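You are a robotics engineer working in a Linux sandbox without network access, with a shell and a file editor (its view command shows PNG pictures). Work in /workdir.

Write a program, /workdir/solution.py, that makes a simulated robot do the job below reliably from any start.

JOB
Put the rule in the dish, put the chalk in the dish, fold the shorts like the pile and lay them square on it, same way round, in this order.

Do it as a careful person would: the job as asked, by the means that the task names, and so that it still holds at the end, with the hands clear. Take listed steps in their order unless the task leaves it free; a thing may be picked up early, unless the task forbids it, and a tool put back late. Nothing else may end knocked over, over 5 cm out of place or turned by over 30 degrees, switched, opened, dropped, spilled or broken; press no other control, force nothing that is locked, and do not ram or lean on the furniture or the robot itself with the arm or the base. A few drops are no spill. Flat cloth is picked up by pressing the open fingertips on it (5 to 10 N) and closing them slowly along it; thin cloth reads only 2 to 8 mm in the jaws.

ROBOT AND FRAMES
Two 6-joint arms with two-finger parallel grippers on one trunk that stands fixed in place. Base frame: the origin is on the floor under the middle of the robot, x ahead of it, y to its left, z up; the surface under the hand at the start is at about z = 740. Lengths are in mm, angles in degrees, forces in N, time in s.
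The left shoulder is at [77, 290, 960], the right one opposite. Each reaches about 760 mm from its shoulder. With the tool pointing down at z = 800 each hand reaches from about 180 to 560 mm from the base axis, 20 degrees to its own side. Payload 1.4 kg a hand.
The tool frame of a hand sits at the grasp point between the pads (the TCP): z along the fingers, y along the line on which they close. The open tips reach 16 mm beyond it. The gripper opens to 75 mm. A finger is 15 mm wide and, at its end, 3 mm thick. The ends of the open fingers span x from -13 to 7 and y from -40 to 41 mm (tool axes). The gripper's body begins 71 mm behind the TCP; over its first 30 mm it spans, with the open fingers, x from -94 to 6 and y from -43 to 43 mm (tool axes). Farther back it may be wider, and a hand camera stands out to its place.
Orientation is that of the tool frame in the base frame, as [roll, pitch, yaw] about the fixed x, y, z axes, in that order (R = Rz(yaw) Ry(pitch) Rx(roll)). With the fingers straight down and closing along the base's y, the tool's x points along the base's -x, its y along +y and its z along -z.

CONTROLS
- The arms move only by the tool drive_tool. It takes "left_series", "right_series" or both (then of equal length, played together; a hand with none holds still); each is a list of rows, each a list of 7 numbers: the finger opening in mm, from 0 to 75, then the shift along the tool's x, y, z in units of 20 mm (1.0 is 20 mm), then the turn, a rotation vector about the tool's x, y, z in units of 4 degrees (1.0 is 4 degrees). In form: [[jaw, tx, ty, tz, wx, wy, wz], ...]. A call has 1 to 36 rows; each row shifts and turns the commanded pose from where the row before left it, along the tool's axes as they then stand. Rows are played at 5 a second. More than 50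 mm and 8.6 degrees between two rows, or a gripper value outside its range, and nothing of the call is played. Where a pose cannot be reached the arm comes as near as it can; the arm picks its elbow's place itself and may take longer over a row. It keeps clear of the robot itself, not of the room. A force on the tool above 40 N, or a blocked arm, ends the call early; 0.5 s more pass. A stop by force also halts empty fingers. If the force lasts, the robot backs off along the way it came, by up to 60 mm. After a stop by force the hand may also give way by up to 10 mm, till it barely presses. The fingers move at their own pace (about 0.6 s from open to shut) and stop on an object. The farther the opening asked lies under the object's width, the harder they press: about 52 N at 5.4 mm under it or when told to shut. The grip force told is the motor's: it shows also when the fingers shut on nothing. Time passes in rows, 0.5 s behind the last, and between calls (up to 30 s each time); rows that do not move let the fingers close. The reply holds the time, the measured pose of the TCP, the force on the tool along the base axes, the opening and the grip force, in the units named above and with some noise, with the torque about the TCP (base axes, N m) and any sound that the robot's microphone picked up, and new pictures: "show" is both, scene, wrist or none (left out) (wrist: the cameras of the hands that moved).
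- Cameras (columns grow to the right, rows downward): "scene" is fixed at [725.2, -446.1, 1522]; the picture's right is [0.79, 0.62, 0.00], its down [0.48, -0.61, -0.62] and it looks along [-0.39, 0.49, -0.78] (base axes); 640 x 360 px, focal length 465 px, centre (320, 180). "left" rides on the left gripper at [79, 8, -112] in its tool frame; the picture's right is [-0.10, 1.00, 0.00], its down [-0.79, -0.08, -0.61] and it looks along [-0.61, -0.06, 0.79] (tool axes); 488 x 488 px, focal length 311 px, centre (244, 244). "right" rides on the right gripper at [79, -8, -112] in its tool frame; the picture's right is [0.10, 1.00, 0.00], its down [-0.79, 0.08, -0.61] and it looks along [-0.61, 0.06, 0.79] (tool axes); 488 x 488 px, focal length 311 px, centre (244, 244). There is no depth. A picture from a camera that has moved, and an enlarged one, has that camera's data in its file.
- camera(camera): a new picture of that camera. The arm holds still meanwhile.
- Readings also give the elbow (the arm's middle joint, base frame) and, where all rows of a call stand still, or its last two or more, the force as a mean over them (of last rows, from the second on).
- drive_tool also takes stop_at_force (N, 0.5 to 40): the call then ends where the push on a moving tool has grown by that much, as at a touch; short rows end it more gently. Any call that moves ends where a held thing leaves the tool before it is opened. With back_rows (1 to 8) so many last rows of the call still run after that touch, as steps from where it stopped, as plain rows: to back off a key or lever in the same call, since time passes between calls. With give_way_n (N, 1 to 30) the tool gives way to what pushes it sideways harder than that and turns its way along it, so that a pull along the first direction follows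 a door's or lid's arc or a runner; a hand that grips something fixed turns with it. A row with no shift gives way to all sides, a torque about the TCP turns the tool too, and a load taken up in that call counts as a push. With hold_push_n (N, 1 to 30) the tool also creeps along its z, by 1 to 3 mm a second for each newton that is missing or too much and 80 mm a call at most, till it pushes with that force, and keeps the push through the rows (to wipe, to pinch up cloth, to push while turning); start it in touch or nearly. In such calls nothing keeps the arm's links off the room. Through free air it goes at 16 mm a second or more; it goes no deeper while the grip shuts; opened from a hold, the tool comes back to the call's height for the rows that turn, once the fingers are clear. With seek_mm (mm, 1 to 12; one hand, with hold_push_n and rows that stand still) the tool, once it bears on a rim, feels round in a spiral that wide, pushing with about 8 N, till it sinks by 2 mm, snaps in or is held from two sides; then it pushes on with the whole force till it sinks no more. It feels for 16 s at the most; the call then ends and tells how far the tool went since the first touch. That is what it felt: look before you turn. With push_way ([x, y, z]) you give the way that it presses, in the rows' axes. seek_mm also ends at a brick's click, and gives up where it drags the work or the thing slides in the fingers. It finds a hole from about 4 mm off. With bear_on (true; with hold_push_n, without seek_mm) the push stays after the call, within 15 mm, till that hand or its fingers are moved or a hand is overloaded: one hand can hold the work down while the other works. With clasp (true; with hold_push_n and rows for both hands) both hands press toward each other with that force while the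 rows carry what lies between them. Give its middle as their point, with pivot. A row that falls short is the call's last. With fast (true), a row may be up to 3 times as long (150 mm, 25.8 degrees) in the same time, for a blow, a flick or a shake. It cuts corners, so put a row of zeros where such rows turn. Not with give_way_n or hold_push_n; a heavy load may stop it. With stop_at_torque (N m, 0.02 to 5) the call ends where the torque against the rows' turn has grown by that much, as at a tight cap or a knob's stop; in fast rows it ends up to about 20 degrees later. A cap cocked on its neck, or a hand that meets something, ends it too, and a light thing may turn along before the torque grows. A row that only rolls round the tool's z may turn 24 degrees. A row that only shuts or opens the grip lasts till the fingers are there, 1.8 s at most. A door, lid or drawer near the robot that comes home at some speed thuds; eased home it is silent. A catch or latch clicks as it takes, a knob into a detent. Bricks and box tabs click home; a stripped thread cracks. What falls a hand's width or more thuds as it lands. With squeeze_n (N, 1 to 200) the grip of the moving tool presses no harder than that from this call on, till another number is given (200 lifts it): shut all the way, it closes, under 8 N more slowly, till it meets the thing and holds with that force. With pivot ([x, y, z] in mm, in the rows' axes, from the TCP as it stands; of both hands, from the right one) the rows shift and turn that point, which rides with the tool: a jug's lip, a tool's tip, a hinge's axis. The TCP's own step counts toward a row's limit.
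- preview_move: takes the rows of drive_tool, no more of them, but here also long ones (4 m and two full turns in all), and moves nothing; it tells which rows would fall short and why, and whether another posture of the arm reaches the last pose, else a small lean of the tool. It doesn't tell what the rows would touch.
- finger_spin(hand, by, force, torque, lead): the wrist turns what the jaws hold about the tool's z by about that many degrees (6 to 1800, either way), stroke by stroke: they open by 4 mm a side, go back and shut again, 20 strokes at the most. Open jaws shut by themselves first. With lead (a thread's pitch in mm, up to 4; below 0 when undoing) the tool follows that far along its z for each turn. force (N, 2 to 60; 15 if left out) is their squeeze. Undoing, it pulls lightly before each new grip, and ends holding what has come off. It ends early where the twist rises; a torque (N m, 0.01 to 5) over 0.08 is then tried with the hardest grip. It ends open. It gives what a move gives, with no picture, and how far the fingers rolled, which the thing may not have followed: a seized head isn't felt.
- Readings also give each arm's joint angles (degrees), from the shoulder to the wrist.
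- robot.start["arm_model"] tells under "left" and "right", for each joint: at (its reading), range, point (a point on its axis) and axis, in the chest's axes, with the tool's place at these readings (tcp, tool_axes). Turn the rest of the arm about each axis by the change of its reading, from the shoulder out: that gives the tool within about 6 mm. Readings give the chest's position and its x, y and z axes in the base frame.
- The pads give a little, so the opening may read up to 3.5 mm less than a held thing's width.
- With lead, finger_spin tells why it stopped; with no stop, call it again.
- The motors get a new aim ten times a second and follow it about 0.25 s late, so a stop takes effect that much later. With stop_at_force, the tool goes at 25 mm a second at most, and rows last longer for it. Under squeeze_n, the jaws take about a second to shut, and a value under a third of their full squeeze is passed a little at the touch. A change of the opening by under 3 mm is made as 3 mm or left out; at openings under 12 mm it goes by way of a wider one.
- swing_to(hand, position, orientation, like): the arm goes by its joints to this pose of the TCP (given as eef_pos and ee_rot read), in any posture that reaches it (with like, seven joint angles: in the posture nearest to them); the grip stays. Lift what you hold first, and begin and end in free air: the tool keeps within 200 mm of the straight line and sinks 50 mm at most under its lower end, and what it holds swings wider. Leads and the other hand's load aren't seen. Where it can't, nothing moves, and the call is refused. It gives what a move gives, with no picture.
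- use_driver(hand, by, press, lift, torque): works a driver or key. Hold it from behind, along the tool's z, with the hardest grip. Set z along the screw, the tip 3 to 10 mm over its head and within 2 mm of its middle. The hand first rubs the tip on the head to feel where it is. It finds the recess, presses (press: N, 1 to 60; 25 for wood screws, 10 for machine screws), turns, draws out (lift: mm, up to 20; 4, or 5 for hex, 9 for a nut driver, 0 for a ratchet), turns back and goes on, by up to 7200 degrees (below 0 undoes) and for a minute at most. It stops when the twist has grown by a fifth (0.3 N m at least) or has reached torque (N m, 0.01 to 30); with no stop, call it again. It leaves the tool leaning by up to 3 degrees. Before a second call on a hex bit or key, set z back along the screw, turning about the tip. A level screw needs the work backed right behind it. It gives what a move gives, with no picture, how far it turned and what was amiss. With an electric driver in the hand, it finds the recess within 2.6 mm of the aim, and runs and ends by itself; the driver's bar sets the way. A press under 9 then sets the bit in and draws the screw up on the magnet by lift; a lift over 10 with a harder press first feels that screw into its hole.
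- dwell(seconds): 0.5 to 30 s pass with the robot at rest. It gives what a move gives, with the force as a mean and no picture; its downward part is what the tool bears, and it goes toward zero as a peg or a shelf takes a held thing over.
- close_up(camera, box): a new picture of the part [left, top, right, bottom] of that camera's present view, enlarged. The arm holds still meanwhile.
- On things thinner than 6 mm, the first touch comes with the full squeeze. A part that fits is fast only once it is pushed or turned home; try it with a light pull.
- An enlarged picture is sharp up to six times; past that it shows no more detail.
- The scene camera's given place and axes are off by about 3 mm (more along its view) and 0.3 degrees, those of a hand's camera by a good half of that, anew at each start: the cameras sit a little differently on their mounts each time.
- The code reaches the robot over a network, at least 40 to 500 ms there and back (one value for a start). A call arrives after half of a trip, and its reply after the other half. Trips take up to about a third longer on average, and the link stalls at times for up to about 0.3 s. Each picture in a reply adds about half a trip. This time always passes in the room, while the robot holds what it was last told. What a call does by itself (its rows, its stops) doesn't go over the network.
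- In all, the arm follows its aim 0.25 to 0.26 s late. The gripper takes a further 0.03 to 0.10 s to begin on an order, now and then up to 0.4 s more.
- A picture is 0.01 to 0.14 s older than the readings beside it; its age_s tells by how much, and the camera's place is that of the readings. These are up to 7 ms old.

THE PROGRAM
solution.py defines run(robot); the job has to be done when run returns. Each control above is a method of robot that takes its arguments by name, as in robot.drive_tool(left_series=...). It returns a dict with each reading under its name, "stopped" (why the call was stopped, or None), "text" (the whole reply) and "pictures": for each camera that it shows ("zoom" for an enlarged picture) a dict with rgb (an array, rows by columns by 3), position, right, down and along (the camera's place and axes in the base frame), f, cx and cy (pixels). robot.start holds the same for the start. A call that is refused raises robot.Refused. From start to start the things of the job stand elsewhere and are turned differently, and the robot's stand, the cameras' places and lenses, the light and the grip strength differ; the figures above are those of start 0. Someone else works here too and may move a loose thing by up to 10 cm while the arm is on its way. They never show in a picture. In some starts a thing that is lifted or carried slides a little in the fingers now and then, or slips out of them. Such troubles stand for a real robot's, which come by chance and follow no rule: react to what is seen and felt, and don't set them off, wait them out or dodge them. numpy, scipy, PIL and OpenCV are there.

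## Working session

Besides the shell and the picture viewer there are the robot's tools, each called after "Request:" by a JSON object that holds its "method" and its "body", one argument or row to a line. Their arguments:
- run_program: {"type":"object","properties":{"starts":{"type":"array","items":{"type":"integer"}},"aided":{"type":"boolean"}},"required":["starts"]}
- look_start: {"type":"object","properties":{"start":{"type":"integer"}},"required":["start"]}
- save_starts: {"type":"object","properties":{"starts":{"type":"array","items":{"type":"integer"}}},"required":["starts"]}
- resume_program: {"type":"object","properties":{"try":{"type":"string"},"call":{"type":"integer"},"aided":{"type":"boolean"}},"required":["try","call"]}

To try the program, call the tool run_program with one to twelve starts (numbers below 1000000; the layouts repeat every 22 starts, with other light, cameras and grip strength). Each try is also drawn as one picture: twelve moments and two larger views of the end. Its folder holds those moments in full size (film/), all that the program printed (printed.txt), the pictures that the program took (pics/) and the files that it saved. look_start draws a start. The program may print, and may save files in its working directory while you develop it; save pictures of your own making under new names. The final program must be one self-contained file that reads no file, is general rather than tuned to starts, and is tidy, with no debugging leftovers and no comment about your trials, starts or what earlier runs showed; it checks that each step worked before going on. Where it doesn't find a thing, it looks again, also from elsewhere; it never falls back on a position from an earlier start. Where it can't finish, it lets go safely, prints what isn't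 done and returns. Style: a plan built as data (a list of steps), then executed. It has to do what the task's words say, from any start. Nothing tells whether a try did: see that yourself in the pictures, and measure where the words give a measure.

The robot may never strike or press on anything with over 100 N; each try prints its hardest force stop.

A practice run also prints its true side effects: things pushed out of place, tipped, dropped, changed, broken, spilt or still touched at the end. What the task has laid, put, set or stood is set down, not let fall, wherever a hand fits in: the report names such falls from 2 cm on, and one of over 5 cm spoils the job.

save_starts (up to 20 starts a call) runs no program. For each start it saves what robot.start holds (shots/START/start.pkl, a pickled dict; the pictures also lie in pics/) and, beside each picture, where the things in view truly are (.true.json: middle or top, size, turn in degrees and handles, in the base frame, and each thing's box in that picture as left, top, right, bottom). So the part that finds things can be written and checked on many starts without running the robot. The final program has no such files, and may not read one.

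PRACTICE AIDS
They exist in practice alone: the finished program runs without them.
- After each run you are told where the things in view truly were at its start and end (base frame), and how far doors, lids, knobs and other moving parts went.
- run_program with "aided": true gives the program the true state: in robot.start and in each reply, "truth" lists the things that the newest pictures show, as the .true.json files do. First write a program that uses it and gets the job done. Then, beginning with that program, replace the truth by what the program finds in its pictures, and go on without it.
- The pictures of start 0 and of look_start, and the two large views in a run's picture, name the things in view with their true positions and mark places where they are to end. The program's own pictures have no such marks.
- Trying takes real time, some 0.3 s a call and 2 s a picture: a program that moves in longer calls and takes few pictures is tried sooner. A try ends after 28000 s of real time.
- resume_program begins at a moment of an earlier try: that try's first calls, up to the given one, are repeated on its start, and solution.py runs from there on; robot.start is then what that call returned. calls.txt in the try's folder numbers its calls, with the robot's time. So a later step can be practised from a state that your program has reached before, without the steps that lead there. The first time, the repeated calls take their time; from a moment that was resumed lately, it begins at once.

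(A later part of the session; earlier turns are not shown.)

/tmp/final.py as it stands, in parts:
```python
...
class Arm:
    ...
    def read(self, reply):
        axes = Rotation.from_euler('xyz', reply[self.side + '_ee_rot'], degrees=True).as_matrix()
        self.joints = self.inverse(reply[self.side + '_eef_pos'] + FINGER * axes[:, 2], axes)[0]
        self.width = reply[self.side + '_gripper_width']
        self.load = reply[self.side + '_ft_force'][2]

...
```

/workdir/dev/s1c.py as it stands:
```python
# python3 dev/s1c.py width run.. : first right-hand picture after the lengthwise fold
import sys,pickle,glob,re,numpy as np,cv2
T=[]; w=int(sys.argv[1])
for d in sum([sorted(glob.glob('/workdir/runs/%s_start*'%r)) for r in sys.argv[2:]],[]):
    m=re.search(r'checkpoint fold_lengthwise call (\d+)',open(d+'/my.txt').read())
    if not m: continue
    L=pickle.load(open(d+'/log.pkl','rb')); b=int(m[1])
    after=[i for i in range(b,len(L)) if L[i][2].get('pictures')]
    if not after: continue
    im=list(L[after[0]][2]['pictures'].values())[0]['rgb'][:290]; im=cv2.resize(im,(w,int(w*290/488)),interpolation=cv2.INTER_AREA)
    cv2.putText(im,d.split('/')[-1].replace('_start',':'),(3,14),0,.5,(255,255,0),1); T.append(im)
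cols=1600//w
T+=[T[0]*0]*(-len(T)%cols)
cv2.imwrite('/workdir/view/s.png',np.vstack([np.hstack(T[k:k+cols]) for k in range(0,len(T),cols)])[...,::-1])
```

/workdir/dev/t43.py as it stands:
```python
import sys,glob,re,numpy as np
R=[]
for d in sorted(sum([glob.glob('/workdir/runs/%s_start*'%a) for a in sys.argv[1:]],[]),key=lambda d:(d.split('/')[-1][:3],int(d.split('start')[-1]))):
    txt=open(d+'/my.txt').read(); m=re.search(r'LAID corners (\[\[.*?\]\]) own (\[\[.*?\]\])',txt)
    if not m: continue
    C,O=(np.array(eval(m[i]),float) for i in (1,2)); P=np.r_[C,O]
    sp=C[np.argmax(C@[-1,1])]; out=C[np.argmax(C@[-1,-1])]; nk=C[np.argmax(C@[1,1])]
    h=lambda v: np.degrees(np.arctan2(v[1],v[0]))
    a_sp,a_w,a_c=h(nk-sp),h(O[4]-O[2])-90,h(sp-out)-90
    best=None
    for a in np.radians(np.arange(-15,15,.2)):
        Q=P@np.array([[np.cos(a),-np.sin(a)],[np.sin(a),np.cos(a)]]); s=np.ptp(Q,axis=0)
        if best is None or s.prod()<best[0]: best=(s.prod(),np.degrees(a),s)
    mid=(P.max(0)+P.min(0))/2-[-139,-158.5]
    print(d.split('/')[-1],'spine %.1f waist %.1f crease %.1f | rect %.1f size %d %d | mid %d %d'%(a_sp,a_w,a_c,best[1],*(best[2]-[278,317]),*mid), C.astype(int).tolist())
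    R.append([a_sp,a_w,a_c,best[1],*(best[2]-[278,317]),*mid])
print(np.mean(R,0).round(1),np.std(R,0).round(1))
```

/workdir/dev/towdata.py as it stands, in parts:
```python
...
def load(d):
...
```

```bash
cd /workdir; python3 dev/score.py 054; python3 dev/t43.py 054; python3 dev/t44.py 054 | head -13; python3 dev/s1c.py 400 054
```

```text
054:2   out waist   0 crease  -4 spine  -1 hem -14 | size  -4 -15 ang  0.8 margin  10 | under  24 top 808 neck [-6 -3] | S1 [16, 10, -6, 7] S2hem [-65, -307] | [4. 3.9] 0.2 274 pile F(592.6 -579.7 7.0)
054:8   out waist  -3 crease  17 spine  15 hem  -4 | size  14  11 ang  6.1 margin  -2 | under  50 top 803 neck [-26  10] | S1 [13, 43, -10, 26] S2hem [-77, -311] | [-2. -2.5] -0.1 276 pile F(592.2 -588.1 1.0)
054:9   out waist  -1 crease   2 spine  -2 hem  -7 | size   1  -9 ang  2.5 margin  13 | under  26 top 811 neck [-9 -2] | S1 [24, 9, -3, 12] S2hem [-74, -306] | [-2.1 -4.5] -0.2 274 pile F(618.7 -567.8 6.0)
054:12  out waist  -9 crease  -1 spine  19 hem -24 | size -10  -5 ang  7.5 margin  -4 | under  60 top 826 neck [-30  17] | S1 [10, 54, -1, -4] S2hem [-68, -308] | [-5.7 2.9] 0.9 269 pile F(606.2 -710.2 -18.0)
054:17  out waist  -6 crease   6 spine  15 hem -15 | size   0   0 ang  5.0 margin   0 | under  18 top 799 neck [-22   9] | S1 [18, -16, -7, -4] S2hem [-69, -295] | [-4.8 -4.2] -0.7 274 pile F(501.1 -653.0 -3.0)
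054:19  out waist  -7 crease   4 spine   6 hem -10 | size  -3  -4 ang  4.8 margin   9 | under  23 top 816 neck [-21  -1] | S1 [15, 9, -6, -6] S2hem [-83, -306] | [ 7.5 -0.8] -0.6 277 pile F(525.4 -639.7 2.0)
054:20  out waist  -8 crease  -3 spine  -7 hem  -1 | size -11  -8 ang  0.1 margin  14 | under  43 top 810 neck [-11 -10] | S1 [10, 31, -9, 26] S2hem [-70, -312] | [-5. -3.7] -0.7 276 pile F(542.4 -634.7 2.0)
054:21  out waist  -2 crease   8 spine   0 hem -10 | size   6 -10 ang  2.4 margin   7 | under  22 top 809 neck [-9 -1] | S1 [22, 4, -10, -1] S2hem [-87, -309] | [6.9 1.9] -0.3 278 pile F(584.7 -617.0 5.0)
054:34  out waist  -8 crease   2 spine  23 hem -20 | size  -6   3 ang  6.6 margin  -8 | under  19 top 810 neck [-33  20] | S1 [13, 11, -11, -1] S2hem [-72, -304] | [-9.6 -6.3] 0.1 276 pile F(607.2 -709.2 -18.0)
054:39  out waist   0 crease  12 spine  -8 hem -10 | size  12 -18 ang -2.5 margin   3 | under  20 top 802 neck [  0 -29] | S1 [24, -6, -13, -24] S2hem [-75, -283] | [-1.2 -0.4] -0.3 274 pile F(500.1 -653.0 -3.0)
054:40  out waist   3 crease   5 spine  -7 hem -28 | size   8 -35 ang  1.6 margin -10 | under  37 top 805 neck [-4 -7] | S1 [12, 18, -11, 11] S2hem [-81, -293] | [-0.7 -1.4] -0.4 275 pile F(646.3 -457.6 -7.0)
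054:43  out waist  -7 crease   4 spine   9 hem  -7 | size  -3   2 ang  3.6 margin   6 | under  24 top 802 neck [-19   9] | S1 [25, 6, -5, 13] S2hem [-77, -318] | [8.4 2. ] -0.2 277 pile F(584.7 -617.0 5.0) Failed: the shorts do not lie square on the pile
mean [ -4.    4.3   5.2 -12.5   0.3  -7.3   3.2   3.2] sd [ 3.8  5.8 10.4  7.8  7.8 11.4  2.8  7.7]
054_start2 spine 0.2 waist 1.9 crease 0.2 | rect 0.2 size -4 -15 | mid 2 6 [[-273, -276], [-64, -303], [-7, -1], [-274, -2]]
054_start8 spine 6.6 waist 6.6 crease 6.3 | rect 6.4 size -6 4 | mid -10 9 [[-265, -288], [-66, -313], [-27, 15], [-295, -16]]
054_start9 spine 2.5 waist 2.4 crease -0.2 | rect -0.2 size 0 -8 | mid -1 2 [[-280, -280], [-73, -310], [-9, -2], [-279, -14]]
054_start12 spine 8.9 waist 6.6 crease -0.5 | rect -0.4 size -10 -4 | mid -4 21 [[-66, -293], [-32, 19], [-275, -19], [-277, -272]]
054_start17 spine 6.3 waist 5.1 crease 0.4 | rect 0.4 size -1 0 | mid -6 15 [[-282, -281], [-78, -301], [-21, 15], [-284, -14]]
054_start19 spine 6.7 waist 4.5 crease -1.1 | rect -1.0 size -4 -3 | mid -5 8 [[-282, -288], [-77, -307], [-22, 6], [-277, -24]]
054_start20 spine -0.9 waist 0.9 crease 0.0 | rect -0.0 size -10 -8 | mid -2 -3 [[-275, -288], [-76, -316], [-8, -11], [-275, -7]]
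054_start21 spine 2.8 waist 2.2 crease -2.8 | rect -2.8 size 1 -6 | mid -5 5 [[-286, -275], [-79, -307], [-10, 0], [-273, -13]]
054_start34 spine 6.1 waist 7.9 crease 0.0 | rect -0.0 size -5 3 | mid -5 21 [[-72, -297], [-35, 23], [-280, -3], [-280, -269]]
054_start39 spine -2.0 waist -0.3 crease -5.6 | rect -5.6 size 1 -20 | mid -6 1 [[-81, -307], [0, -17], [-263, -8], [-290, -281]]
054_start40 spine 1.0 waist 2.1 crease 1.8 | rect 1.2 size 4 -35 | mid -1 10 [[-58, -289], [-4, -7], [-283, -12], [-275, -272]]
054_start43 spine 3.6 waist 3.5 crease -1.5 | rect -1.4 size -5 3 | mid -5 8 [[-282, -277], [-77, -310], [-19, 9], [-275, -7]]
[ 3.5  3.6 -0.3 -0.3 -3.6 -7.7 -4.2  8.8] [ 3.3  2.4  2.7  2.6  4.6 11.   2.9  7.2]
054_start2   first grip [-242. -248.] last [-240. -248.] go 135 turn  -2.9 lastturn   0.3 | watch err  0.7 (early -0.2) | goal -1.8 pile err  0.2 final  1.1 miss  2.7 neck [-6. -3.]
054_start8   first grip [-248. -254.] last [-247. -252.] go 156 turn  -6.8 lastturn   0.6 | watch err  2.4 (early  0.9) | goal -1.9 pile err -0.1 final  6.6 miss  8.6 neck [-26.  10.]
054_start9   first grip [-255. -246.] last [-256. -244.] go 160 turn  -6.0 lastturn   1.0 | watch err -0.5 (early  0.4) | goal -2.3 pile err -0.2 final  2.5 miss  5.0 neck [-9. -2.]
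054_start12  first grip [-247. -245.] last [-246. -244.] go 139 turn  -1.6 lastturn   0.6 | watch err  2.5 (early -0.7) | goal -2.1 pile err  0.9 final  7.8 miss  9.0 neck [-30.  17.]
054_start17  first grip [-242. -239.] last [-244. -238.] go 134 turn  -7.7 lastturn   0.0 | watch err  0.3 (early  0.3) | goal -1.9 pile err -0.7 final  5.7 miss  8.3 neck [-22.   9.]
054_start19  first grip [-250. -243.] last [-251. -244.] go 169 turn -11.6 lastturn   1.3 | watch err -0.6 (early  0.4) | goal -2.2 pile err -0.6 final  5.6 miss  8.4 neck [-21.  -1.]
054_start20  first grip [-249. -254.] last [-247. -252.] go 142 turn   0.6 lastturn  -0.1 | watch err  2.6 (early  1.2) | goal -1.5 pile err -0.7 final  0.0 miss  2.2 neck [-11. -10.]
054_start21  first grip [-254. -240.] last [-254. -239.] go 165 turn -12.2 lastturn   0.0 | watch err -0.6 (early  0.2) | goal -1.6 pile err -0.3 final  2.5 miss  4.4 neck [-9. -1.]
054_start34  first grip [-246. -239.] last [-247. -240.] go 157 turn  -5.8 lastturn   1.1 | watch err  4.5 (early  0.6) | goal -1.9 pile err  0.1 final  7.0 miss  8.8 neck [-33.  20.]
054_start39  first grip [-244. -246.] last [-245. -241.] go 165 turn -10.0 lastturn   0.0 | watch err  1.7 (early  1.8) | goal -1.7 pile err -0.3 final -1.2 miss  0.8 neck [  0. -29.]
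054_start40  first grip [-245. -256.] last [-248. -255.] go 136 turn  -4.3 lastturn   0.2 | watch err -0.3 (early  1.8) | goal -1.9 pile err -0.4 final  1.6 miss  3.9 neck [-4. -7.]
054_start43  first grip [-255. -250.] last [-252. -247.] go 189 turn -15.9 lastturn   0.3 | watch err -1.4 (early -0.3) | goal -1.5 pile err -0.2 final  3.6 miss  5.3 neck [-19.   9.]
[ -7.    0.4   0.9   0.5 153.9  44.6   5.6] [ 4.6  0.5  1.7  0.8 16.3  0.8  2.8]
```

View /workdir/view/s.png

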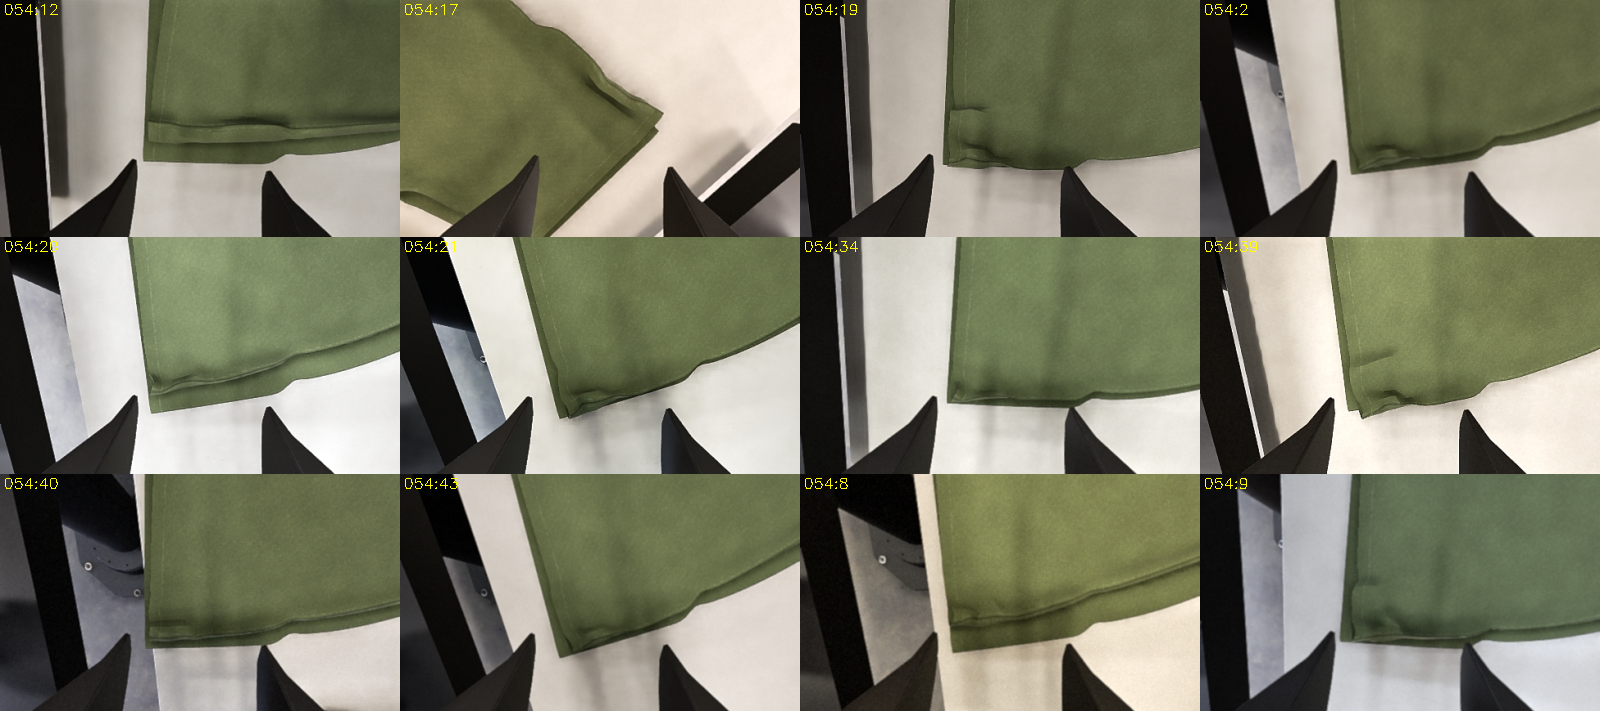

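```bash
cd /workdir && python3 - <<'E'
import pickle,glob,numpy as np,cv2,re
T=[]
for d in sorted(glob.glob('runs/054_start*')):
    L=pickle.load(open(d+'/log.pkl','rb')); t=open(d+'/my.txt').read()
    i=[i for i in range(len(L)) if 'right' in L[i][2].get('pictures',{})][-1]
    im=L[i][2]['pictures']['right']['rgb'][:330]; im=cv2.resize(im,(400,270),interpolation=cv2.INTER_AREA); cv2.putText(im,d.split('start')[-1],(3,14),0,.5,(255,255,0),1); T.append(im)
cv2.imwrite('view/s.png',np.vstack([np.hstack(T[k:k+4]) for k in range(0,12,4)])[...,::-1])
E
cat runs/054_start40/my.txt | cut -c1-230 | sed -n '/checkpoint make_room/,$p'
```

```text
== checkpoint make_room call 126 clock 257.6 real 233
   track 128 F(393.7 -101.5 -6.2) -> F(393.8 -102.0 -6.2) sd [1.5 0.8 0.3] z 743.9 truth [[-184, 319], [-119, -339], [323, -152], [287, 211], [299, 34]]
   track 138 F(398.6 -106.2 -2.5) -> F(392.4 -97.3 -3.2) sd [3.5 3.2 0.9] z 743.9 truth [[-144, 318], [-144, -326], [309, -173], [301, 199], [300, 17]]
   track 150 F(445.0 -28.0 -5.0) -> F(425.3 -31.2 -4.4) sd [1.7 1.8 0.4] z 743.7 truth [[-138, -120], [-179, -316], [297, -192], [297, -92], [295, 8]]
S1 result hem [11.7 17.9] waist [-10.9  11.2] z [759. 741. 744. 759.] top 768.0
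fold_lengthwise F(425.3 -31.2 -4.4) None
== checkpoint fold_lengthwise call 162 clock 331.8 real 591
   track 172 F(425.3 -31.2 -4.4) -> F(439.2 -40.5 -7.0) sd [0.7 0.4 0.2] z 744.8 truth [[-171, -299], [-182, -317], [295, -199], [284, -188], [296, -5]]
locate_halved F(439.2 -40.5 -7.0) None
== checkpoint locate_halved call 173 clock 357.2 real 611
   track 189 F(643.0 -465.6 -9.5) -> F(641.5 -464.4 -8.7) sd [0.7 0.5 0.2] z 760.3 truth [[-426, 85], [-437, 66], [37, 198], [25, 209], [32, 392]]
measure_pile F(439.2 -40.5 -7.0) (F(645.4 -459.0 -7.4), np.float64(275.49506462264526), np.float64(771.2659626434865))
== checkpoint measure_pile call 190 clock 380.0 real 635
   need stroke 190 left F(550.9 -114.7 -7.0) [ 19.6 158.7] ()
   track 210 F(453.9 78.5 9.0) -> F(470.0 89.1 5.9) sd [0.8 0.4 0.2] z 742.0 truth [[-174, -293], [-186, -312], [293, -197], [281, -183], [289, -1]]
make_way F(470.0 89.1 5.9) (F(645.4 -459.0 -7.4), np.float64(275.49506462264526), np.float64(771.2659626434865))
== checkpoint make_way call 211 clock 430.1 real 794
S2 result F(744.0 91.0 6.1) corners [[-269, -257], [-81, -293], [0, 0], [-278, -4]] own [[-122, -270], [-81, -293], [0, -196], [-9, -187]] top 780.0
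fold_across F(735.5 96.5 5.9) (F(645.4 -459.0 -7.4), np.float64(275.49506462264526), np.float64(771.2659626434865))
== checkpoint fold_across call 229 clock 474.9 real 1217
   track 232 F(735.5 96.5 52.5) -> F(741.0 88.4 51.3) sd [1.  1.9 0.7] z 752.0 truth [[-273, -104], [-261, -150], [-135, -139], [-135, -126], [4, -1]]
locate_folded F(741.0 88.4 4.8) (F(645.4 -459.0 -7.4), np.float64(275.49506462264526), np.float64(771.2659626434865))
== checkpoint locate_folded call 233 clock 479.6 real 1241
   tow 233 grip [-245.4 -255.8] to go 687 angle 17.9 end -1.4
   track 237 F(708.8 76.2 64.9) -> F(705.5 75.3 65.6) sd [1.  1.9 0.7] z 751.7 truth [[-270, -107], [-258, -153], [-134, -139], [-135, -126], [3, 1]]
   tow 237 grip [-246.7 -255.7] to go 614 angle 29.4 end -1.4
   track 241 F(680.8 48.9 76.3) -> F(677.1 45.7 77.5) sd [0.8 1.7 0.6] z 751.4 truth [[-271, -108], [-258, -153], [-134, -139], [-138, -126], [1, 1]]
   tow 241 grip [-247.8 -254.7] to go 548 angle 36.8 end -1.4
   track 245 F(664.6 0.7 83.8) -> F(663.1 -8.8 84.7) sd [0.9 1.9 0.7] z 752.7 truth [[-269, -109], [-257, -154], [-132, -140], [-136, -126], [2, 1]]
   tow 245 grip [-247.8 -254.7] to go 489 angle 40.2 end -1.4
   track 249 F(663.3 -77.1 86.9) -> F(663.1 -84.9 87.7) sd [0.9 1.8 0.7] z 752.5 truth [[-269, -111], [-258, -155], [-133, -141], [-137, -128], [1, 0]]
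   tow 249 grip [-247.8 -254.7] to go 423 angle 38.5 end -1.4
   track 253 F(672.1 -135.9 85.0) -> F(673.9 -142.7 86.0) sd [1.2 2.3 0.8] z 749.2 truth [[-266, -109], [-256, -152], [-132, -138], [-136, -124], [3, 2]]
   tow 253 grip [-247.8 -254.7] to go 371 angle 32.1 end -1.4
   track 257 F(687.2 -190.4 77.9) -> F(689.6 -196.8 78.3) sd [1.6 2.9 0.9] z 749.3 truth [[-256, -111], [-246, -155], [-128, -138], [-132, -124], [5, 3]]
   tow 257 grip [-247.8 -254.7] to go 310 angle 19.7 end -1.5
   track 261 F(715.4 -247.4 64.8) -> F(709.1 -249.3 65.8) sd [1.8 3.2 1.1] z 748.9 truth [[-241, -114], [-234, -156], [-125, -138], [-130, -126], [6, 4]]
   tow 261 grip [-247.8 -254.7] to go 252 angle 6.7 end -1.4
   track 265 F(728.5 -309.4 52.1) -> F(727.9 -310.7 52.5) sd [2.1 3.8 1.3] z 748.6 truth [[-235, -108], [-231, -150], [-131, -131], [-134, -122], [5, 8]]
   tow 265 grip [-247.8 -254.7] to go 193 angle -5.7 end -1.5
   track 269 F(727.8 -372.6 39.5) -> F(722.5 -371.4 40.9) sd [2.7 5.2 1.6] z 748.4 truth [[-223, -116], [-227, -150], [-133, -125], [-133, -120], [6, 9]]
   tow 269 grip [-247.8 -254.7] to go 136 angle -9.3 end -1.6
   tow 270 grip [-247.8 -254.7] to go 75 angle -9.4 end -1.7
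   tow 271 grip [-247.8 -254.7] to go 45 angle -9.2 end -1.9
lay_on_pile F(675.5 -441.8 -9.0) (F(645.4 -459.0 -7.4), np.float64(275.49506462264526), np.float64(771.2659626434865))
== checkpoint lay_on_pile call 280 clock 537.4 real 1521
   track 287 F(645.4 -459.0 -7.4) -> F(632.0 -467.3 -8.7) sd [2.4 2.3 0.5] z 786.4 truth [[-60, -250], [-36, -278], [21, -185], [6, -186], [8, 5]]
LAID corners [[-58, -289], [-4, -7], [-283, -12], [-275, -272]] own [[-80, -259], [-58, -289], [3, -197], [-12, -197], [-4, -7]] z [773, 771, 774, 793, 790] top 805.0 | seen [-6.  -6.2] 0.9 pile est [-0.7 -1.4] -0.4 275 pile F(646
check_pile F(638.6 -464.3 -6.5) (F(645.4 -459.0 -7.4), np.float64(275.49506462264526), np.float64(771.2659626434865))
== checkpoint check_pile call 290 clock 563.1 real 1538
check_dish F(638.6 -464.3 -6.5) (F(645.4 -459.0 -7.4), np.float64(275.49506462264526), np.float64(771.2659626434865))
== checkpoint check_dish call 298 clock 570.5 real 1544
```

View /workdir/view/s.png

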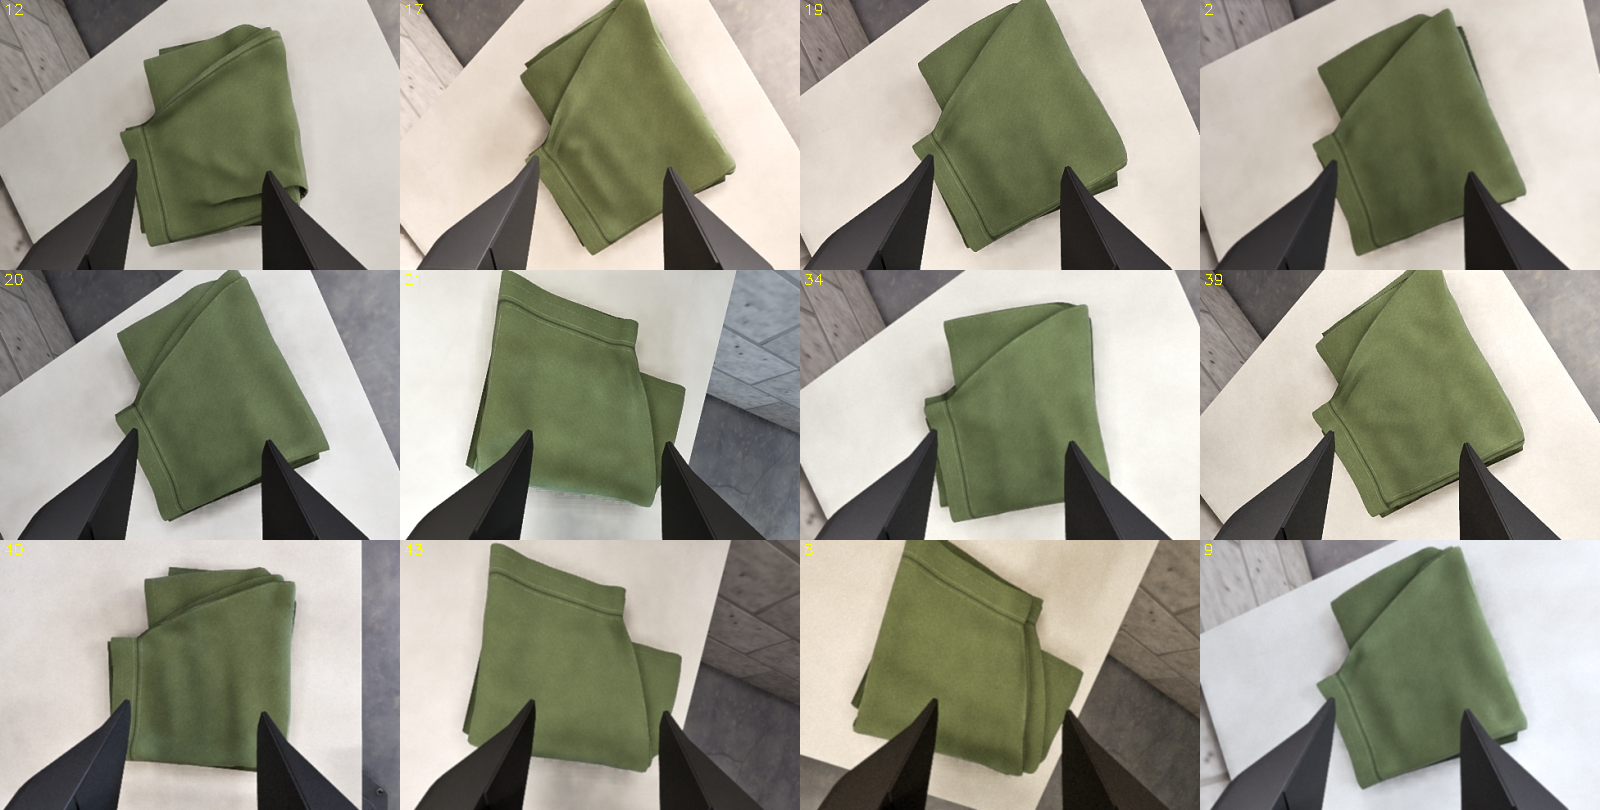

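```bash
cd /workdir && cat dev/t41.py; python3 dev/t41.py 049 050 054
```

```text
exec(open('/workdir/dev/off.py').read())
import glob,re
R=[]
for d in sorted(sum([glob.glob('/workdir/runs/%s_start*'%a) for a in sys.argv[1:]],[])):
    txt=open(d+'/my.txt').read(); m=re.search(r'LAID corners (\[\[.*?\]\]) own (\[\[.*?\]\]) z (\[.*?\]) top (\S+)',txt)
    s2=re.search(r'S2 result F\((.*?)\) corners (\[\[.*?\]\]) own (\[\[.*?\]\])',txt)
    h=re.findall(r'track \d+ \S+ \S+ \S+ -> F\((.*?)\) .* truth (\[\[.*?\]\])\n(?:locate_halved|make_way)',txt)
    if not (m and s2 and h): continue
    h=h[-1]; f=np.array(h[0].split(),float); f=Frame(f[:2],f[2]); H=np.array(eval(h[1])); O2=np.array(eval(s2[3])); P=np.r_[eval(m[1]),eval(m[2])]
    a=int(re.search(r'checkpoint make_way call (\d+)',txt)[1]); L=pickle.load(open(d+'/log.pkl','rb'))
    k=[i for i in range(a,a+30) if L[i][1].get('squeeze_n')]; first=next(i for i in range(a,a+30) if 'hold_push_n' in L[i][1])
    b,e=(np.array([f.local(L[i][2]['true_tips'][s][0]) for s in SIDES]) for i in (first-1,k[-1])); D=e-b
    rot=(e[0,0]-e[1,0])/(e[0,1]-e[1,1]); rot0=(b[0,0]-b[1,0])/(b[0,1]-b[1,1])
    loss=O2[1,1]-(H[1,1]-H[4,1]); lossL=O2[0,1]-(H[0,1]-H[4,1])
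    R.append([*D[0],*D[1],(rot-rot0)*260,rot0*260,H[1,1]-H[4,1],loss,lossL,np.ptp(P[:,1])]); print(d[-12:].ljust(13),np.round(R[-1]).astype(int))
R=np.array(R); print(R.mean(0),R.std(0))
for name,y in (('loss',R[:,7]),('lossL',R[:,8]),('width',R[:,9])):
    X=np.c_[np.ones(len(R)),R[:,1],R[:,4],R[:,5],R[:,6]+308]; c=np.linalg.lstsq(X,y,rcond=None)[0]; r=y-X@c; print(name,c.round(2).tolist(),'se',(np.sqrt(np.diag(np.linalg.inv(X.T@X)))*r.std()).round(2).tolist(),'sd',y.std().round(1),r.std().round(1))
s/049_start0  [  10  -16    5    1    7    6 -309    5   13  309]
/049_start12  [  15  -19    2   -1   18    5 -285   11    9  306]
/049_start15  [   7  -18    5    2    3    4 -311    7   -3  311]
/049_start17  [  16  -18    7    3   13    4 -298    9    0  296]
/049_start19  [   8  -16    5    1    5    8 -297    2  -19  306]
s/049_start2  [  16  -18    4    0   17    4 -304   12    8  318]
/049_start20  [   6  -16    5    2    2    5 -315    5    0  314]
/049_start21  [   7  -18    2    0    7    5 -303   -3  -11  312]
/049_start40  [  10  -11    7    2    5    4 -311    9   -9  302]
s/049_start5  [   6  -13    4    0    2    5 -313    0   -8  315]
s/049_start7  [  10  -18    6    1    6    4 -314   -4   -1  324]
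s/049_start9  [  16  -16    9    1    9    3 -311   15    6  297]
s/050_start0  [   7  -16    2    1    8    5 -314    1   18  311]
/050_start12  [  21  -18    3    1   24    5 -300   -5   15  314]
/050_start15  [   7  -19    3    1    5    3 -318    7    1  318]
/050_start17  [  19  -19    5    2   20    3 -306    9    3  297]
/050_start19  [  13  -15    4    1   12    6 -293    5    7  302]
s/050_start2  [   5  -16    4    1    1    7 -307    8   -2  310]
/050_start20  [   7  -18    5    3    3    6 -315    4  -10  329]
/050_start21  [  10  -18    4    0    9    7 -310   -1  -17  327]
/050_start40  [  11  -12    4    2    8    3 -310   15    5  296]
s/050_start5  [  10  -15    2    0   12    6 -310   -3   -8  318]
s/050_start7  [   7  -17    3    1    5    4 -313    4   -5  310]
s/050_start9  [  12  -17    7    2    6    4 -316    8    4  307]
/054_start12  [  13  -19    0    0   18    4 -315    7    1  312]
/054_start17  [  13  -18    2    2   15    3 -305   10   12  317]
/054_start19  [  16  -15    4    0   16    4 -305   -1    2  313]
s/054_start2  [   7  -15    5    1    4    5 -314    7   -2  302]
/054_start20  [   6  -18    8    2   -2    6 -320    8   11  309]
/054_start21  [  11  -19    3    1   11    3 -303   -6  -10  307]
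/054_start34  [  14  -18    5    4   12    4 -311    7    2  320]
/054_start39  [  15  -17    5    2   14    3 -288    5    0  299]
/054_start40  [   9  -12    6    2    5    3 -311   18   22  282]
/054_start43  [  11  -18    4    0    9    5 -316   -2   -4  319]
s/054_start8  [   8  -16    9    2    0    8 -313    2    1  328]
s/054_start9  [   6  -15    9    0   -3    6 -319   13    1  308]
[  10.7  -16.5    4.6    1.2    8.5    4.7 -308.4    5.2    0.9  310.1] [4.1 2.  2.1 1.  6.3 1.4 8.2 5.9 9.1 9.9]
loss [27.91, 0.79, -0.22, -1.65, 0.08] se [7.71, 0.46, 0.21, 0.72, 0.14] sd 5.9 5.2
lossL [17.54, 0.92, 0.5, -1.22, -0.18] se [12.36, 0.74, 0.33, 1.15, 0.22] sd 9.1 8.3
width [254.28, -2.21, 0.34, 3.47, -0.57] se [10.14, 0.61, 0.27, 0.94, 0.18] sd 9.9 6.8
```

```bash
cd /workdir && wc -l src/*.py && cat src/a_head.py src/b_arm.py
```

```text
  130 src/a_head.py
  175 src/b_arm.py
  252 src/c_vision.py
  110 src/d_hands.py
  188 src/e_things.py
  225 src/f_cloth.py
  150 src/g_pile.py
   44 src/h_plan.py
 1274 total
"""Puts the rule and the chalk in the dish, folds the shorts like the pile and lays them on it.

Lengths are in mm. Angles of hands and things are in degrees, joint angles in radians. All
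poses are true poses in the base frame: the arms' joint offsets are found first, from pictures.
"""
from collections import namedtuple
from itertools import product

import cv2
import numpy as np
from scipy.ndimage import gaussian_filter1d
from scipy.optimize import least_squares, minimize
from scipy.spatial import cKDTree
from scipy.spatial.transform import Rotation

TABLE = 740.                   # height of the table top
WORKSPACE = np.array([[120., -1100.], [960., 520.]])
PLATE = (180., 885.)           # the robot's mounting plate, with a margin: below this x and this z
FINGER = 16.                   # how far the fingertips reach beyond the TCP
UP = np.array([0., 0., 1.])
SIDES = ('left', 'right')

Pose = namedtuple('Pose', 'tip axes jaw')
Thing = namedtuple('Thing', 'name hues length width height')

RULE = Thing('rule', (38, 62), 125., 16., 22.)
CHALK = Thing('chalk', (200, 245), 75., 22., 22.)
DISH = Thing('dish', (0, 34), 170., 120., 28.)
CLOTH_HUES = (62, 125)
DISH_FLOOR = 4.                # above the table
GRIP_HEIGHT = 6.               # of the fingertips above a small thing's foot
FINGER_ROOM = 34.              # that a finger needs between the shorts and the dish
TOW_ROOM = 500.                # that a tow needs between the spine of the shorts and that of the pile
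TOW_REACH = 695.               # how far from its foot an arm can hold cloth with the hand leaning out
TRAILER_LENGTH = 238.          # towed shorts follow the grip like a trailer of this length,
TRAILER_SKEW = 8.5             # which runs straight when pulled by this much off their diagonal,
TRAILER_CLIMB = -8.            # and turns by this much as it climbs the pile
TOW_AIM = -2., -12., -1.5      # shift and turn from the pile's frame that make up for the give of the cloth
HEM_CLEARANCE = -45.           # the grip crosses the pile's spine this near its end, so the hems miss that corner
EDGE_BITES = [(56, 44)] * 3 + [(66, 56)] * 2      # jaw opening, and cloth within it
FOLDING_PLACE = (445, -28), -5     # with the crotch here and so turned, both hands reach both sides of the fold
CARRY_HEIGHT = 45.             # by which a small thing is lifted

# Poses in free air, as fingertip x, y, z and yaw, pitch, roll. The survey's bend each joint both ways.
PARKED = dict(left=(290, 300, 1000, 0, 12, 0), right=(270, -600, 980, -50, 12, 0))
SURVEY = dict(
    left=[(290, 30, 1040, 25, -35, -45), (260, 10, 1070, 50, -15, -30), (290, -40, 1070, -65, 25, 30),
          (310, 20, 840, -50, 40, -30), (430, -40, 920, -145, -35, 35), (560, 70, 870, -115, 30, 40),
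          (450, 110, 1060, -130, 5, 25), (300, 250, 990, -95, 30, 25)],
    right=[(280, -360, 950, -10, 0, 20), (260, -20, 880, -5, 5, -15), (250, -160, 940, 110, -35, -35),
           (520, -210, 870, 90, 5, 0), (410, -380, 940, 90, -25, -25), (510, -380, 1060, 95, 10, -30),
           (500, -220, 980, -80, 0, 15), (350, -260, 960, -115, -20, 40)])


class Failed(Exception):
    """A step that cannot be finished."""


# ---------------------------------------------------------------- geometry

def wrap(angle, full=360.):
    return (angle + full / 2) % full - full / 2


def heading(vector):
    return np.degrees(np.arctan2(vector[1], vector[0]))


def norm(vectors):
    return np.linalg.norm(vectors, axis=-1)


def raised(points, z):
    """Points of the plan at height z."""
    points = np.asarray(points, float)
    return np.concatenate([points, np.broadcast_to(z, points.shape[:-1])[..., None]], -1)


def tool_axes(yaw, pitch=0., roll=0.):
    """Fingers down and closing across yaw; pitch leans the tips along yaw, roll to its left."""
    angles = np.stack(np.broadcast_arrays(yaw, roll, np.negative(pitch)), -1)
    return Rotation.from_euler('ZXY', angles, degrees=True).as_matrix() @ np.diag([-1., 1., -1.])


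def backed(pose, back=0., up=0., jaw=None):
    """A pose drawn back along the fingers and raised."""
    return Pose(pose.tip - back * pose.axes[:, 2] + up * UP, pose.axes, jaw)


def shifted(pose, shift, up=0.):
    """A pose moved along the table and raised."""
    return pose._replace(tip=pose.tip + raised(shift, up))


def chain(screws, amounts):
    """The rigid motion (turn, shift) of a chain of joints, and where its screws then lie."""
    turn, shift, moved = np.eye(3), np.zeros(3), []
    for screw, amount in zip(screws, amounts):
        axis, slide = screw[:3], screw[3:]
        moved.append(np.r_[turn @ axis, turn @ slide + np.cross(shift, turn @ axis)])
        step = Rotation.from_rotvec(axis * amount).as_matrix()
        shift = shift + turn @ ((np.eye(3) - step) @ np.cross(axis, slide) if axis.any() else slide * amount)
        turn = turn @ step
    return turn, shift, np.array(moved)


def free_screws(centre):
    """Three slides and three turns about a point."""
    return np.block([[np.zeros((3, 3)), np.eye(3)], [np.eye(3), np.cross(centre, np.eye(3))]])


class Frame:
    """A place and a direction on the table: u runs along the direction, v to its left."""

    def __init__(self, origin, angle):
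        self.origin, self.angle = np.array(origin, float), float(angle)
        self.u = np.array([np.cos(np.radians(angle)), np.sin(np.radians(angle))])
        self.v = np.array([-self.u[1], self.u[0]])
        self.axes = np.array([self.u, self.v])

    def world(self, points):
        return self.origin + np.asarray(points, float) @ self.axes

    def local(self, points):
        return (np.asarray(points, float)[..., :2] - self.origin) @ self.axes.T

    def moved(self, u=0., v=0., turn=0.):
        return Frame(self.world([u, v]), self.angle + turn)


# ---------------------------------------------------------------- arms

class Arm:
    """Kinematics and state of one arm.

    Its error is what the readings leave out: a shift and turn of its foot, an offset of each
    joint, and a shift and turn of its camera. The joints also sag under the hand's weight.
    """

    spread = np.r_[7, 4, 2, np.radians([.4, 1.2, .6, .1, 1.2, .3, 2, 1.7, 2]), [1.5] * 3, np.radians([.2] * 3)]
    jitter = np.r_[[.8] * 3, np.radians([.12] * 3)]
    softness = np.radians([0, .23, -.32, .96, .79, 1.74]) / 300      # per mm of lever
    camera, gaze = np.array([79., 0., -128.]), np.array([-.39, 0., .92])      # from the tips, tool axes
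    hull = np.array([[106, y, -138] for y in (-25, 25)] + [[-44, y, -216] for y in (-45, 45)]
                    + [[x, y, -87] for x in (-94, 6) for y in (-43, 43)], float)

    def __init__(self, start, side):
        model = start['arm_model'][side]
        real = norm(model['axis']) > .5
        chest = UP * round(start['chest position'][2])
        axis = np.array(model['axis'])[real]
        axis /= norm(axis)[:, None]
        point = np.array(model['point'])[real] + chest
        self.side, self.error = side, np.zeros(18)
        self.limits = np.radians(model['range'])[real]
        self.foot, self.screws = free_screws(point[0]), np.c_[axis, np.cross(point, axis)]
        self.home_joints = np.radians(model['at'])[real]
        self.home_axes = Rotation.from_matrix(np.transpose(model['tool_axes'])).as_matrix()
        self.home_tip = model['tcp'] + chest + FINGER * self.home_axes[:, 2]

        wrist = point[5] + axis[5] * (axis[5] @ (point[4] - point[5]))
        self.wrist = self.home_axes.T @ (wrist - self.home_tip)
        self.base, self.knots = point[0, :2], point[1:4]
        self.shoulder = norm(point[1, :2] - self.base), point[1, 2]
        self.links = norm(np.diff([point[1], point[2], point[3], wrist], axis=0))
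        fingers = self.home_axes[:, 2]
        self.senses = np.sign([axis[0, 2], 1, 1, 1, axis[4] @ np.cross(fingers, axis[1]), axis[5] @ fingers])
        self.zeros = np.zeros(6)
        self.zeros = self.home_joints - self.inverse(self.home_tip, self.home_axes)[0]
        self.read(start)
        self.command = self.joints

    def read(self, reply):
        axes = Rotation.from_euler('xyz', reply[self.side + '_ee_rot'], degrees=True).as_matrix()
        self.joints = self.inverse(reply[self.side + '_eef_pos'] + FINGER * axes[:, 2], axes)[0]
        self.width = reply[self.side + '_gripper_width']
        self.load = reply[self.side + '_ft_force'][2]

    def forward(self, joints):
        turn, shift, _ = chain(self.screws, joints - self.home_joints)
        return turn @ self.home_tip + shift, turn @ self.home_axes

    def inverse(self, tip, axes):
        """Joint angles for (stacked) poses, and how many mm of stretch the arm has left."""
        wrist = tip + axes @ self.wrist
        swivel = np.arctan2(wrist[..., 1] - self.base[1], wrist[..., 0] - self.base[0])
        out = np.stack([np.cos(swivel), np.sin(swivel), 0 * swivel], -1)
        fingers = axes[..., 2]
        pitch = np.arctan2((fingers * out).sum(-1), -fingers[..., 2])
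        swing = np.arcsin(np.clip((fingers * np.cross(UP, out)).sum(-1), -1, 1))
        hinge = out * np.cos(pitch)[..., None] + UP * np.sin(pitch)[..., None]
        roll = np.arctan2((axes[..., 1] * hinge).sum(-1), -(axes[..., 0] * hinge).sum(-1))
        upper, fore, hand = self.links
        ahead = norm(wrist[..., :2] - self.base) - self.shoulder[0] - hand * np.sin(pitch)
        above = wrist[..., 2] - self.shoulder[1] + hand * np.cos(pitch)
        span = np.hypot(ahead, above)
        elbow = np.arccos(np.clip((span ** 2 - upper ** 2 - fore ** 2) / (2 * upper * fore), -1, 1))
        lean = np.arctan2(ahead, above) - np.arctan2(fore * np.sin(elbow), upper + fore * np.cos(elbow))
        joints = np.stack([swivel, lean, elbow, np.pi - pitch - lean - elbow, swing, roll], -1)
        return wrap(joints * self.senses + self.zeros, 2 * np.pi), upper + fore - span

    def solve(self, tip, axes):
        """The readings at which the hand truly has this pose, and the room (mm or degrees) to a limit."""
        turn, shift, _ = chain(self.foot, self.error[:6])
        joints, stretch = self.inverse((tip - shift) @ turn, turn.T @ axes)
        joints = joints - self.error[6:12]
        room = np.degrees(np.minimum(joints - self.limits[:, 0], self.limits[:, 1] - joints))
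        return joints, np.minimum(room.min(-1), stretch)

    def sag(self, joints):
        turn, shift, screws = chain(self.screws, joints - self.home_joints)
        return -self.softness * (np.cross(screws[:, :3], turn @ self.home_tip + shift) + screws[:, 3:])[:, 2]

    def true(self, joints):
        """The pose that the hand truly has at these readings."""
        turn, shift, _ = chain(self.foot, self.error[:6])
        tip, axes = self.forward(joints + self.error[6:12] + self.sag(joints))
        return Pose(turn @ tip + shift, turn @ axes, None)

    def rebase(self, shift):
        """Notes that the commanded pose lies elsewhere than was thought."""
        tip, axes = self.forward(self.command)
        self.command = self.inverse(tip + shift, axes)[0]

    def camera_chain(self, place):
        """The screws through which the error moves the camera as it now stands, and their sag."""
        turn, shift, screws = chain(self.screws, self.joints - self.home_joints)
        axes = (turn @ self.home_axes).T
        mount = np.block([[np.zeros((3, 3)), axes], [axes, np.cross(place, axes)]])
        return np.r_[self.foot, screws, mount], np.r_[np.zeros(6), self.sag(self.joints), np.zeros(6)]

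    def lean(self, tip, yaw, pitch=0., roll=0., level=1., room=8., floor=TABLE + 18):
        """The pitch and roll nearest to the given ones with which the hand gets to tip, or None.

        level is how much more the roll counts than the pitch; the hand's body stays above floor.
        """
        pitches, rolls = (grid.ravel() for grid in np.meshgrid(pitch + np.arange(-60, 61, 2.),
                                                               roll + np.arange(-60, 61, 2.)))
        axes = tool_axes(yaw, pitches, rolls)
        x, _, z = (tip + self.hull @ axes.transpose(0, 2, 1)).T
        fits = (self.solve(tip, axes)[1] > room) & (z > np.where(x < PLATE[0], PLATE[1], floor)).all(0)
        strain = np.maximum(25 - self.inverse(tip, axes)[1], 0)      # a straight arm misreads its forces
        best = np.where(fits, (pitches - pitch) ** 2 + level * (rolls - roll) ** 2 + strain ** 2 / 2, np.inf).argmin()
        return (pitches[best], rolls[best]) if fits.any() else None

    def reach(self, tip, yaw, pitch=0., roll=0., jaw=None, short=0, **terms):
        """A pose at tip that leans as nearly as asked. If need be, it stays short of tip by up to that much."""
        inward = raised(Frame(self.base, heading(self.base - tip[:2])).u, 0)
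        for by in range(0, short + 1, 5):
            lean = self.lean(tip + by * inward, yaw, pitch, roll, **terms)
            if lean:
                return Pose(tip + by * inward, tool_axes(yaw, *lean), jaw)
        raise Failed(f'the {self.side} hand cannot reach {tip.round()}')

    def aim(self, target, place, other):
        """A pose in free air, clear of the other arm, whose camera looks at target from near place, or None."""
        yaws, pitches, rolls, scales = (grid.ravel() for grid in np.meshgrid(
            np.arange(-180, 180, 10.), np.arange(-45, 46, 7.5), np.arange(-45, 46, 7.5), [.8, 1., 1.25, 1.6]))
        axes = tool_axes(yaws, pitches, rolls)
        cameras = target - axes @ self.gaze * (norm(place - target) * scales)[:, None]
        tips = cameras - axes @ self.camera
        joints, room = self.solve(tips, axes)
        parts = np.stack([tips, cameras, tips + axes @ self.wrist])
        free = ((room > 12) & (parts[..., 2] > TABLE + 120).all(0) & (parts[..., 0] > PLATE[0] + 30).all(0)
                & (cKDTree(other.balls()[:, :3]).query(parts)[0] > 170).all(0))
        best = np.where(free, norm(cameras - place) + 12 * norm(joints - self.joints), np.inf).argmin()
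        return Pose(tips[best], axes[best], 75.) if free.any() else None

    def balls(self):
        """Spheres (x, y, z, radius) that roughly cover the arm as it now stands."""
        knots = [turn @ point + shift for count, point in enumerate(self.knots, 1)
                 for turn, shift, _ in [chain(self.screws[:count], self.joints - self.home_joints)]]
        tip, axes = self.forward(self.joints)
        knots += [tip + axes @ self.wrist, tip + axes @ [-44, 0, -150]]
        limbs = raised(np.linspace(knots[:-1], knots[1:], 9).reshape(-1, 3), 48.)
        back = np.tile(np.linspace(0, 110, 16), 2)
        radii, signs = 5 + .2 * back, np.repeat([1, -1], 16)
        fingers = np.c_[-.08 * back, signs * (self.width / 2 + radii - 4), -back, radii]
        hand = np.r_[fingers, [[-12, y, -105, 30] for y in range(-45, 46, 15)]]
        return np.r_[limbs, np.c_[tip + hand[:, :3] @ axes.T, hand[:, 3]]]

    def between(self, first, last, count, by_joints):
        """The joint readings along a way in count equal parts, both ends included."""
        parts = np.linspace(0, 1, count + 1)[:, None]
        if by_joints:
            way = self.solve(*first[:2])[0] * (1 - parts) + self.solve(*last[:2])[0] * parts
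        else:
            turn = Rotation.from_matrix(first.axes.T @ last.axes).as_rotvec()
            axes = first.axes @ Rotation.from_rotvec(turn * parts).as_matrix()
            way = self.solve(first.tip * (1 - parts) + last.tip * parts, axes)[0]
        way = way - self.sag(way[0]) * (1 - parts) - self.sag(way[-1]) * parts
        return np.clip(way, self.limits[:, 0] + .02, self.limits[:, 1] - .02)

    def steps(self, way):
        """The shifts (mm) and turns (degrees) of the TCP, in its own axes, along joint readings."""
        tips, axes = map(np.array, zip(*map(self.forward, way)))
        shifts = np.einsum('nji,nj->ni', axes[:-1], np.diff(tips - FINGER * axes[..., 2], axis=0))
        return shifts, Rotation.from_matrix(axes[:-1].transpose(0, 2, 1) @ axes[1:]).as_rotvec(degrees=True)

    def count(self, first, last, step, by_joints):
        """How many rows of at most step mm a way takes."""
        shifts, turns = self.steps(self.between(first, last, 12, by_joints))
        return int(12 * max(norm(shifts).max() / step, norm(turns).max() / 7)) + 1
```

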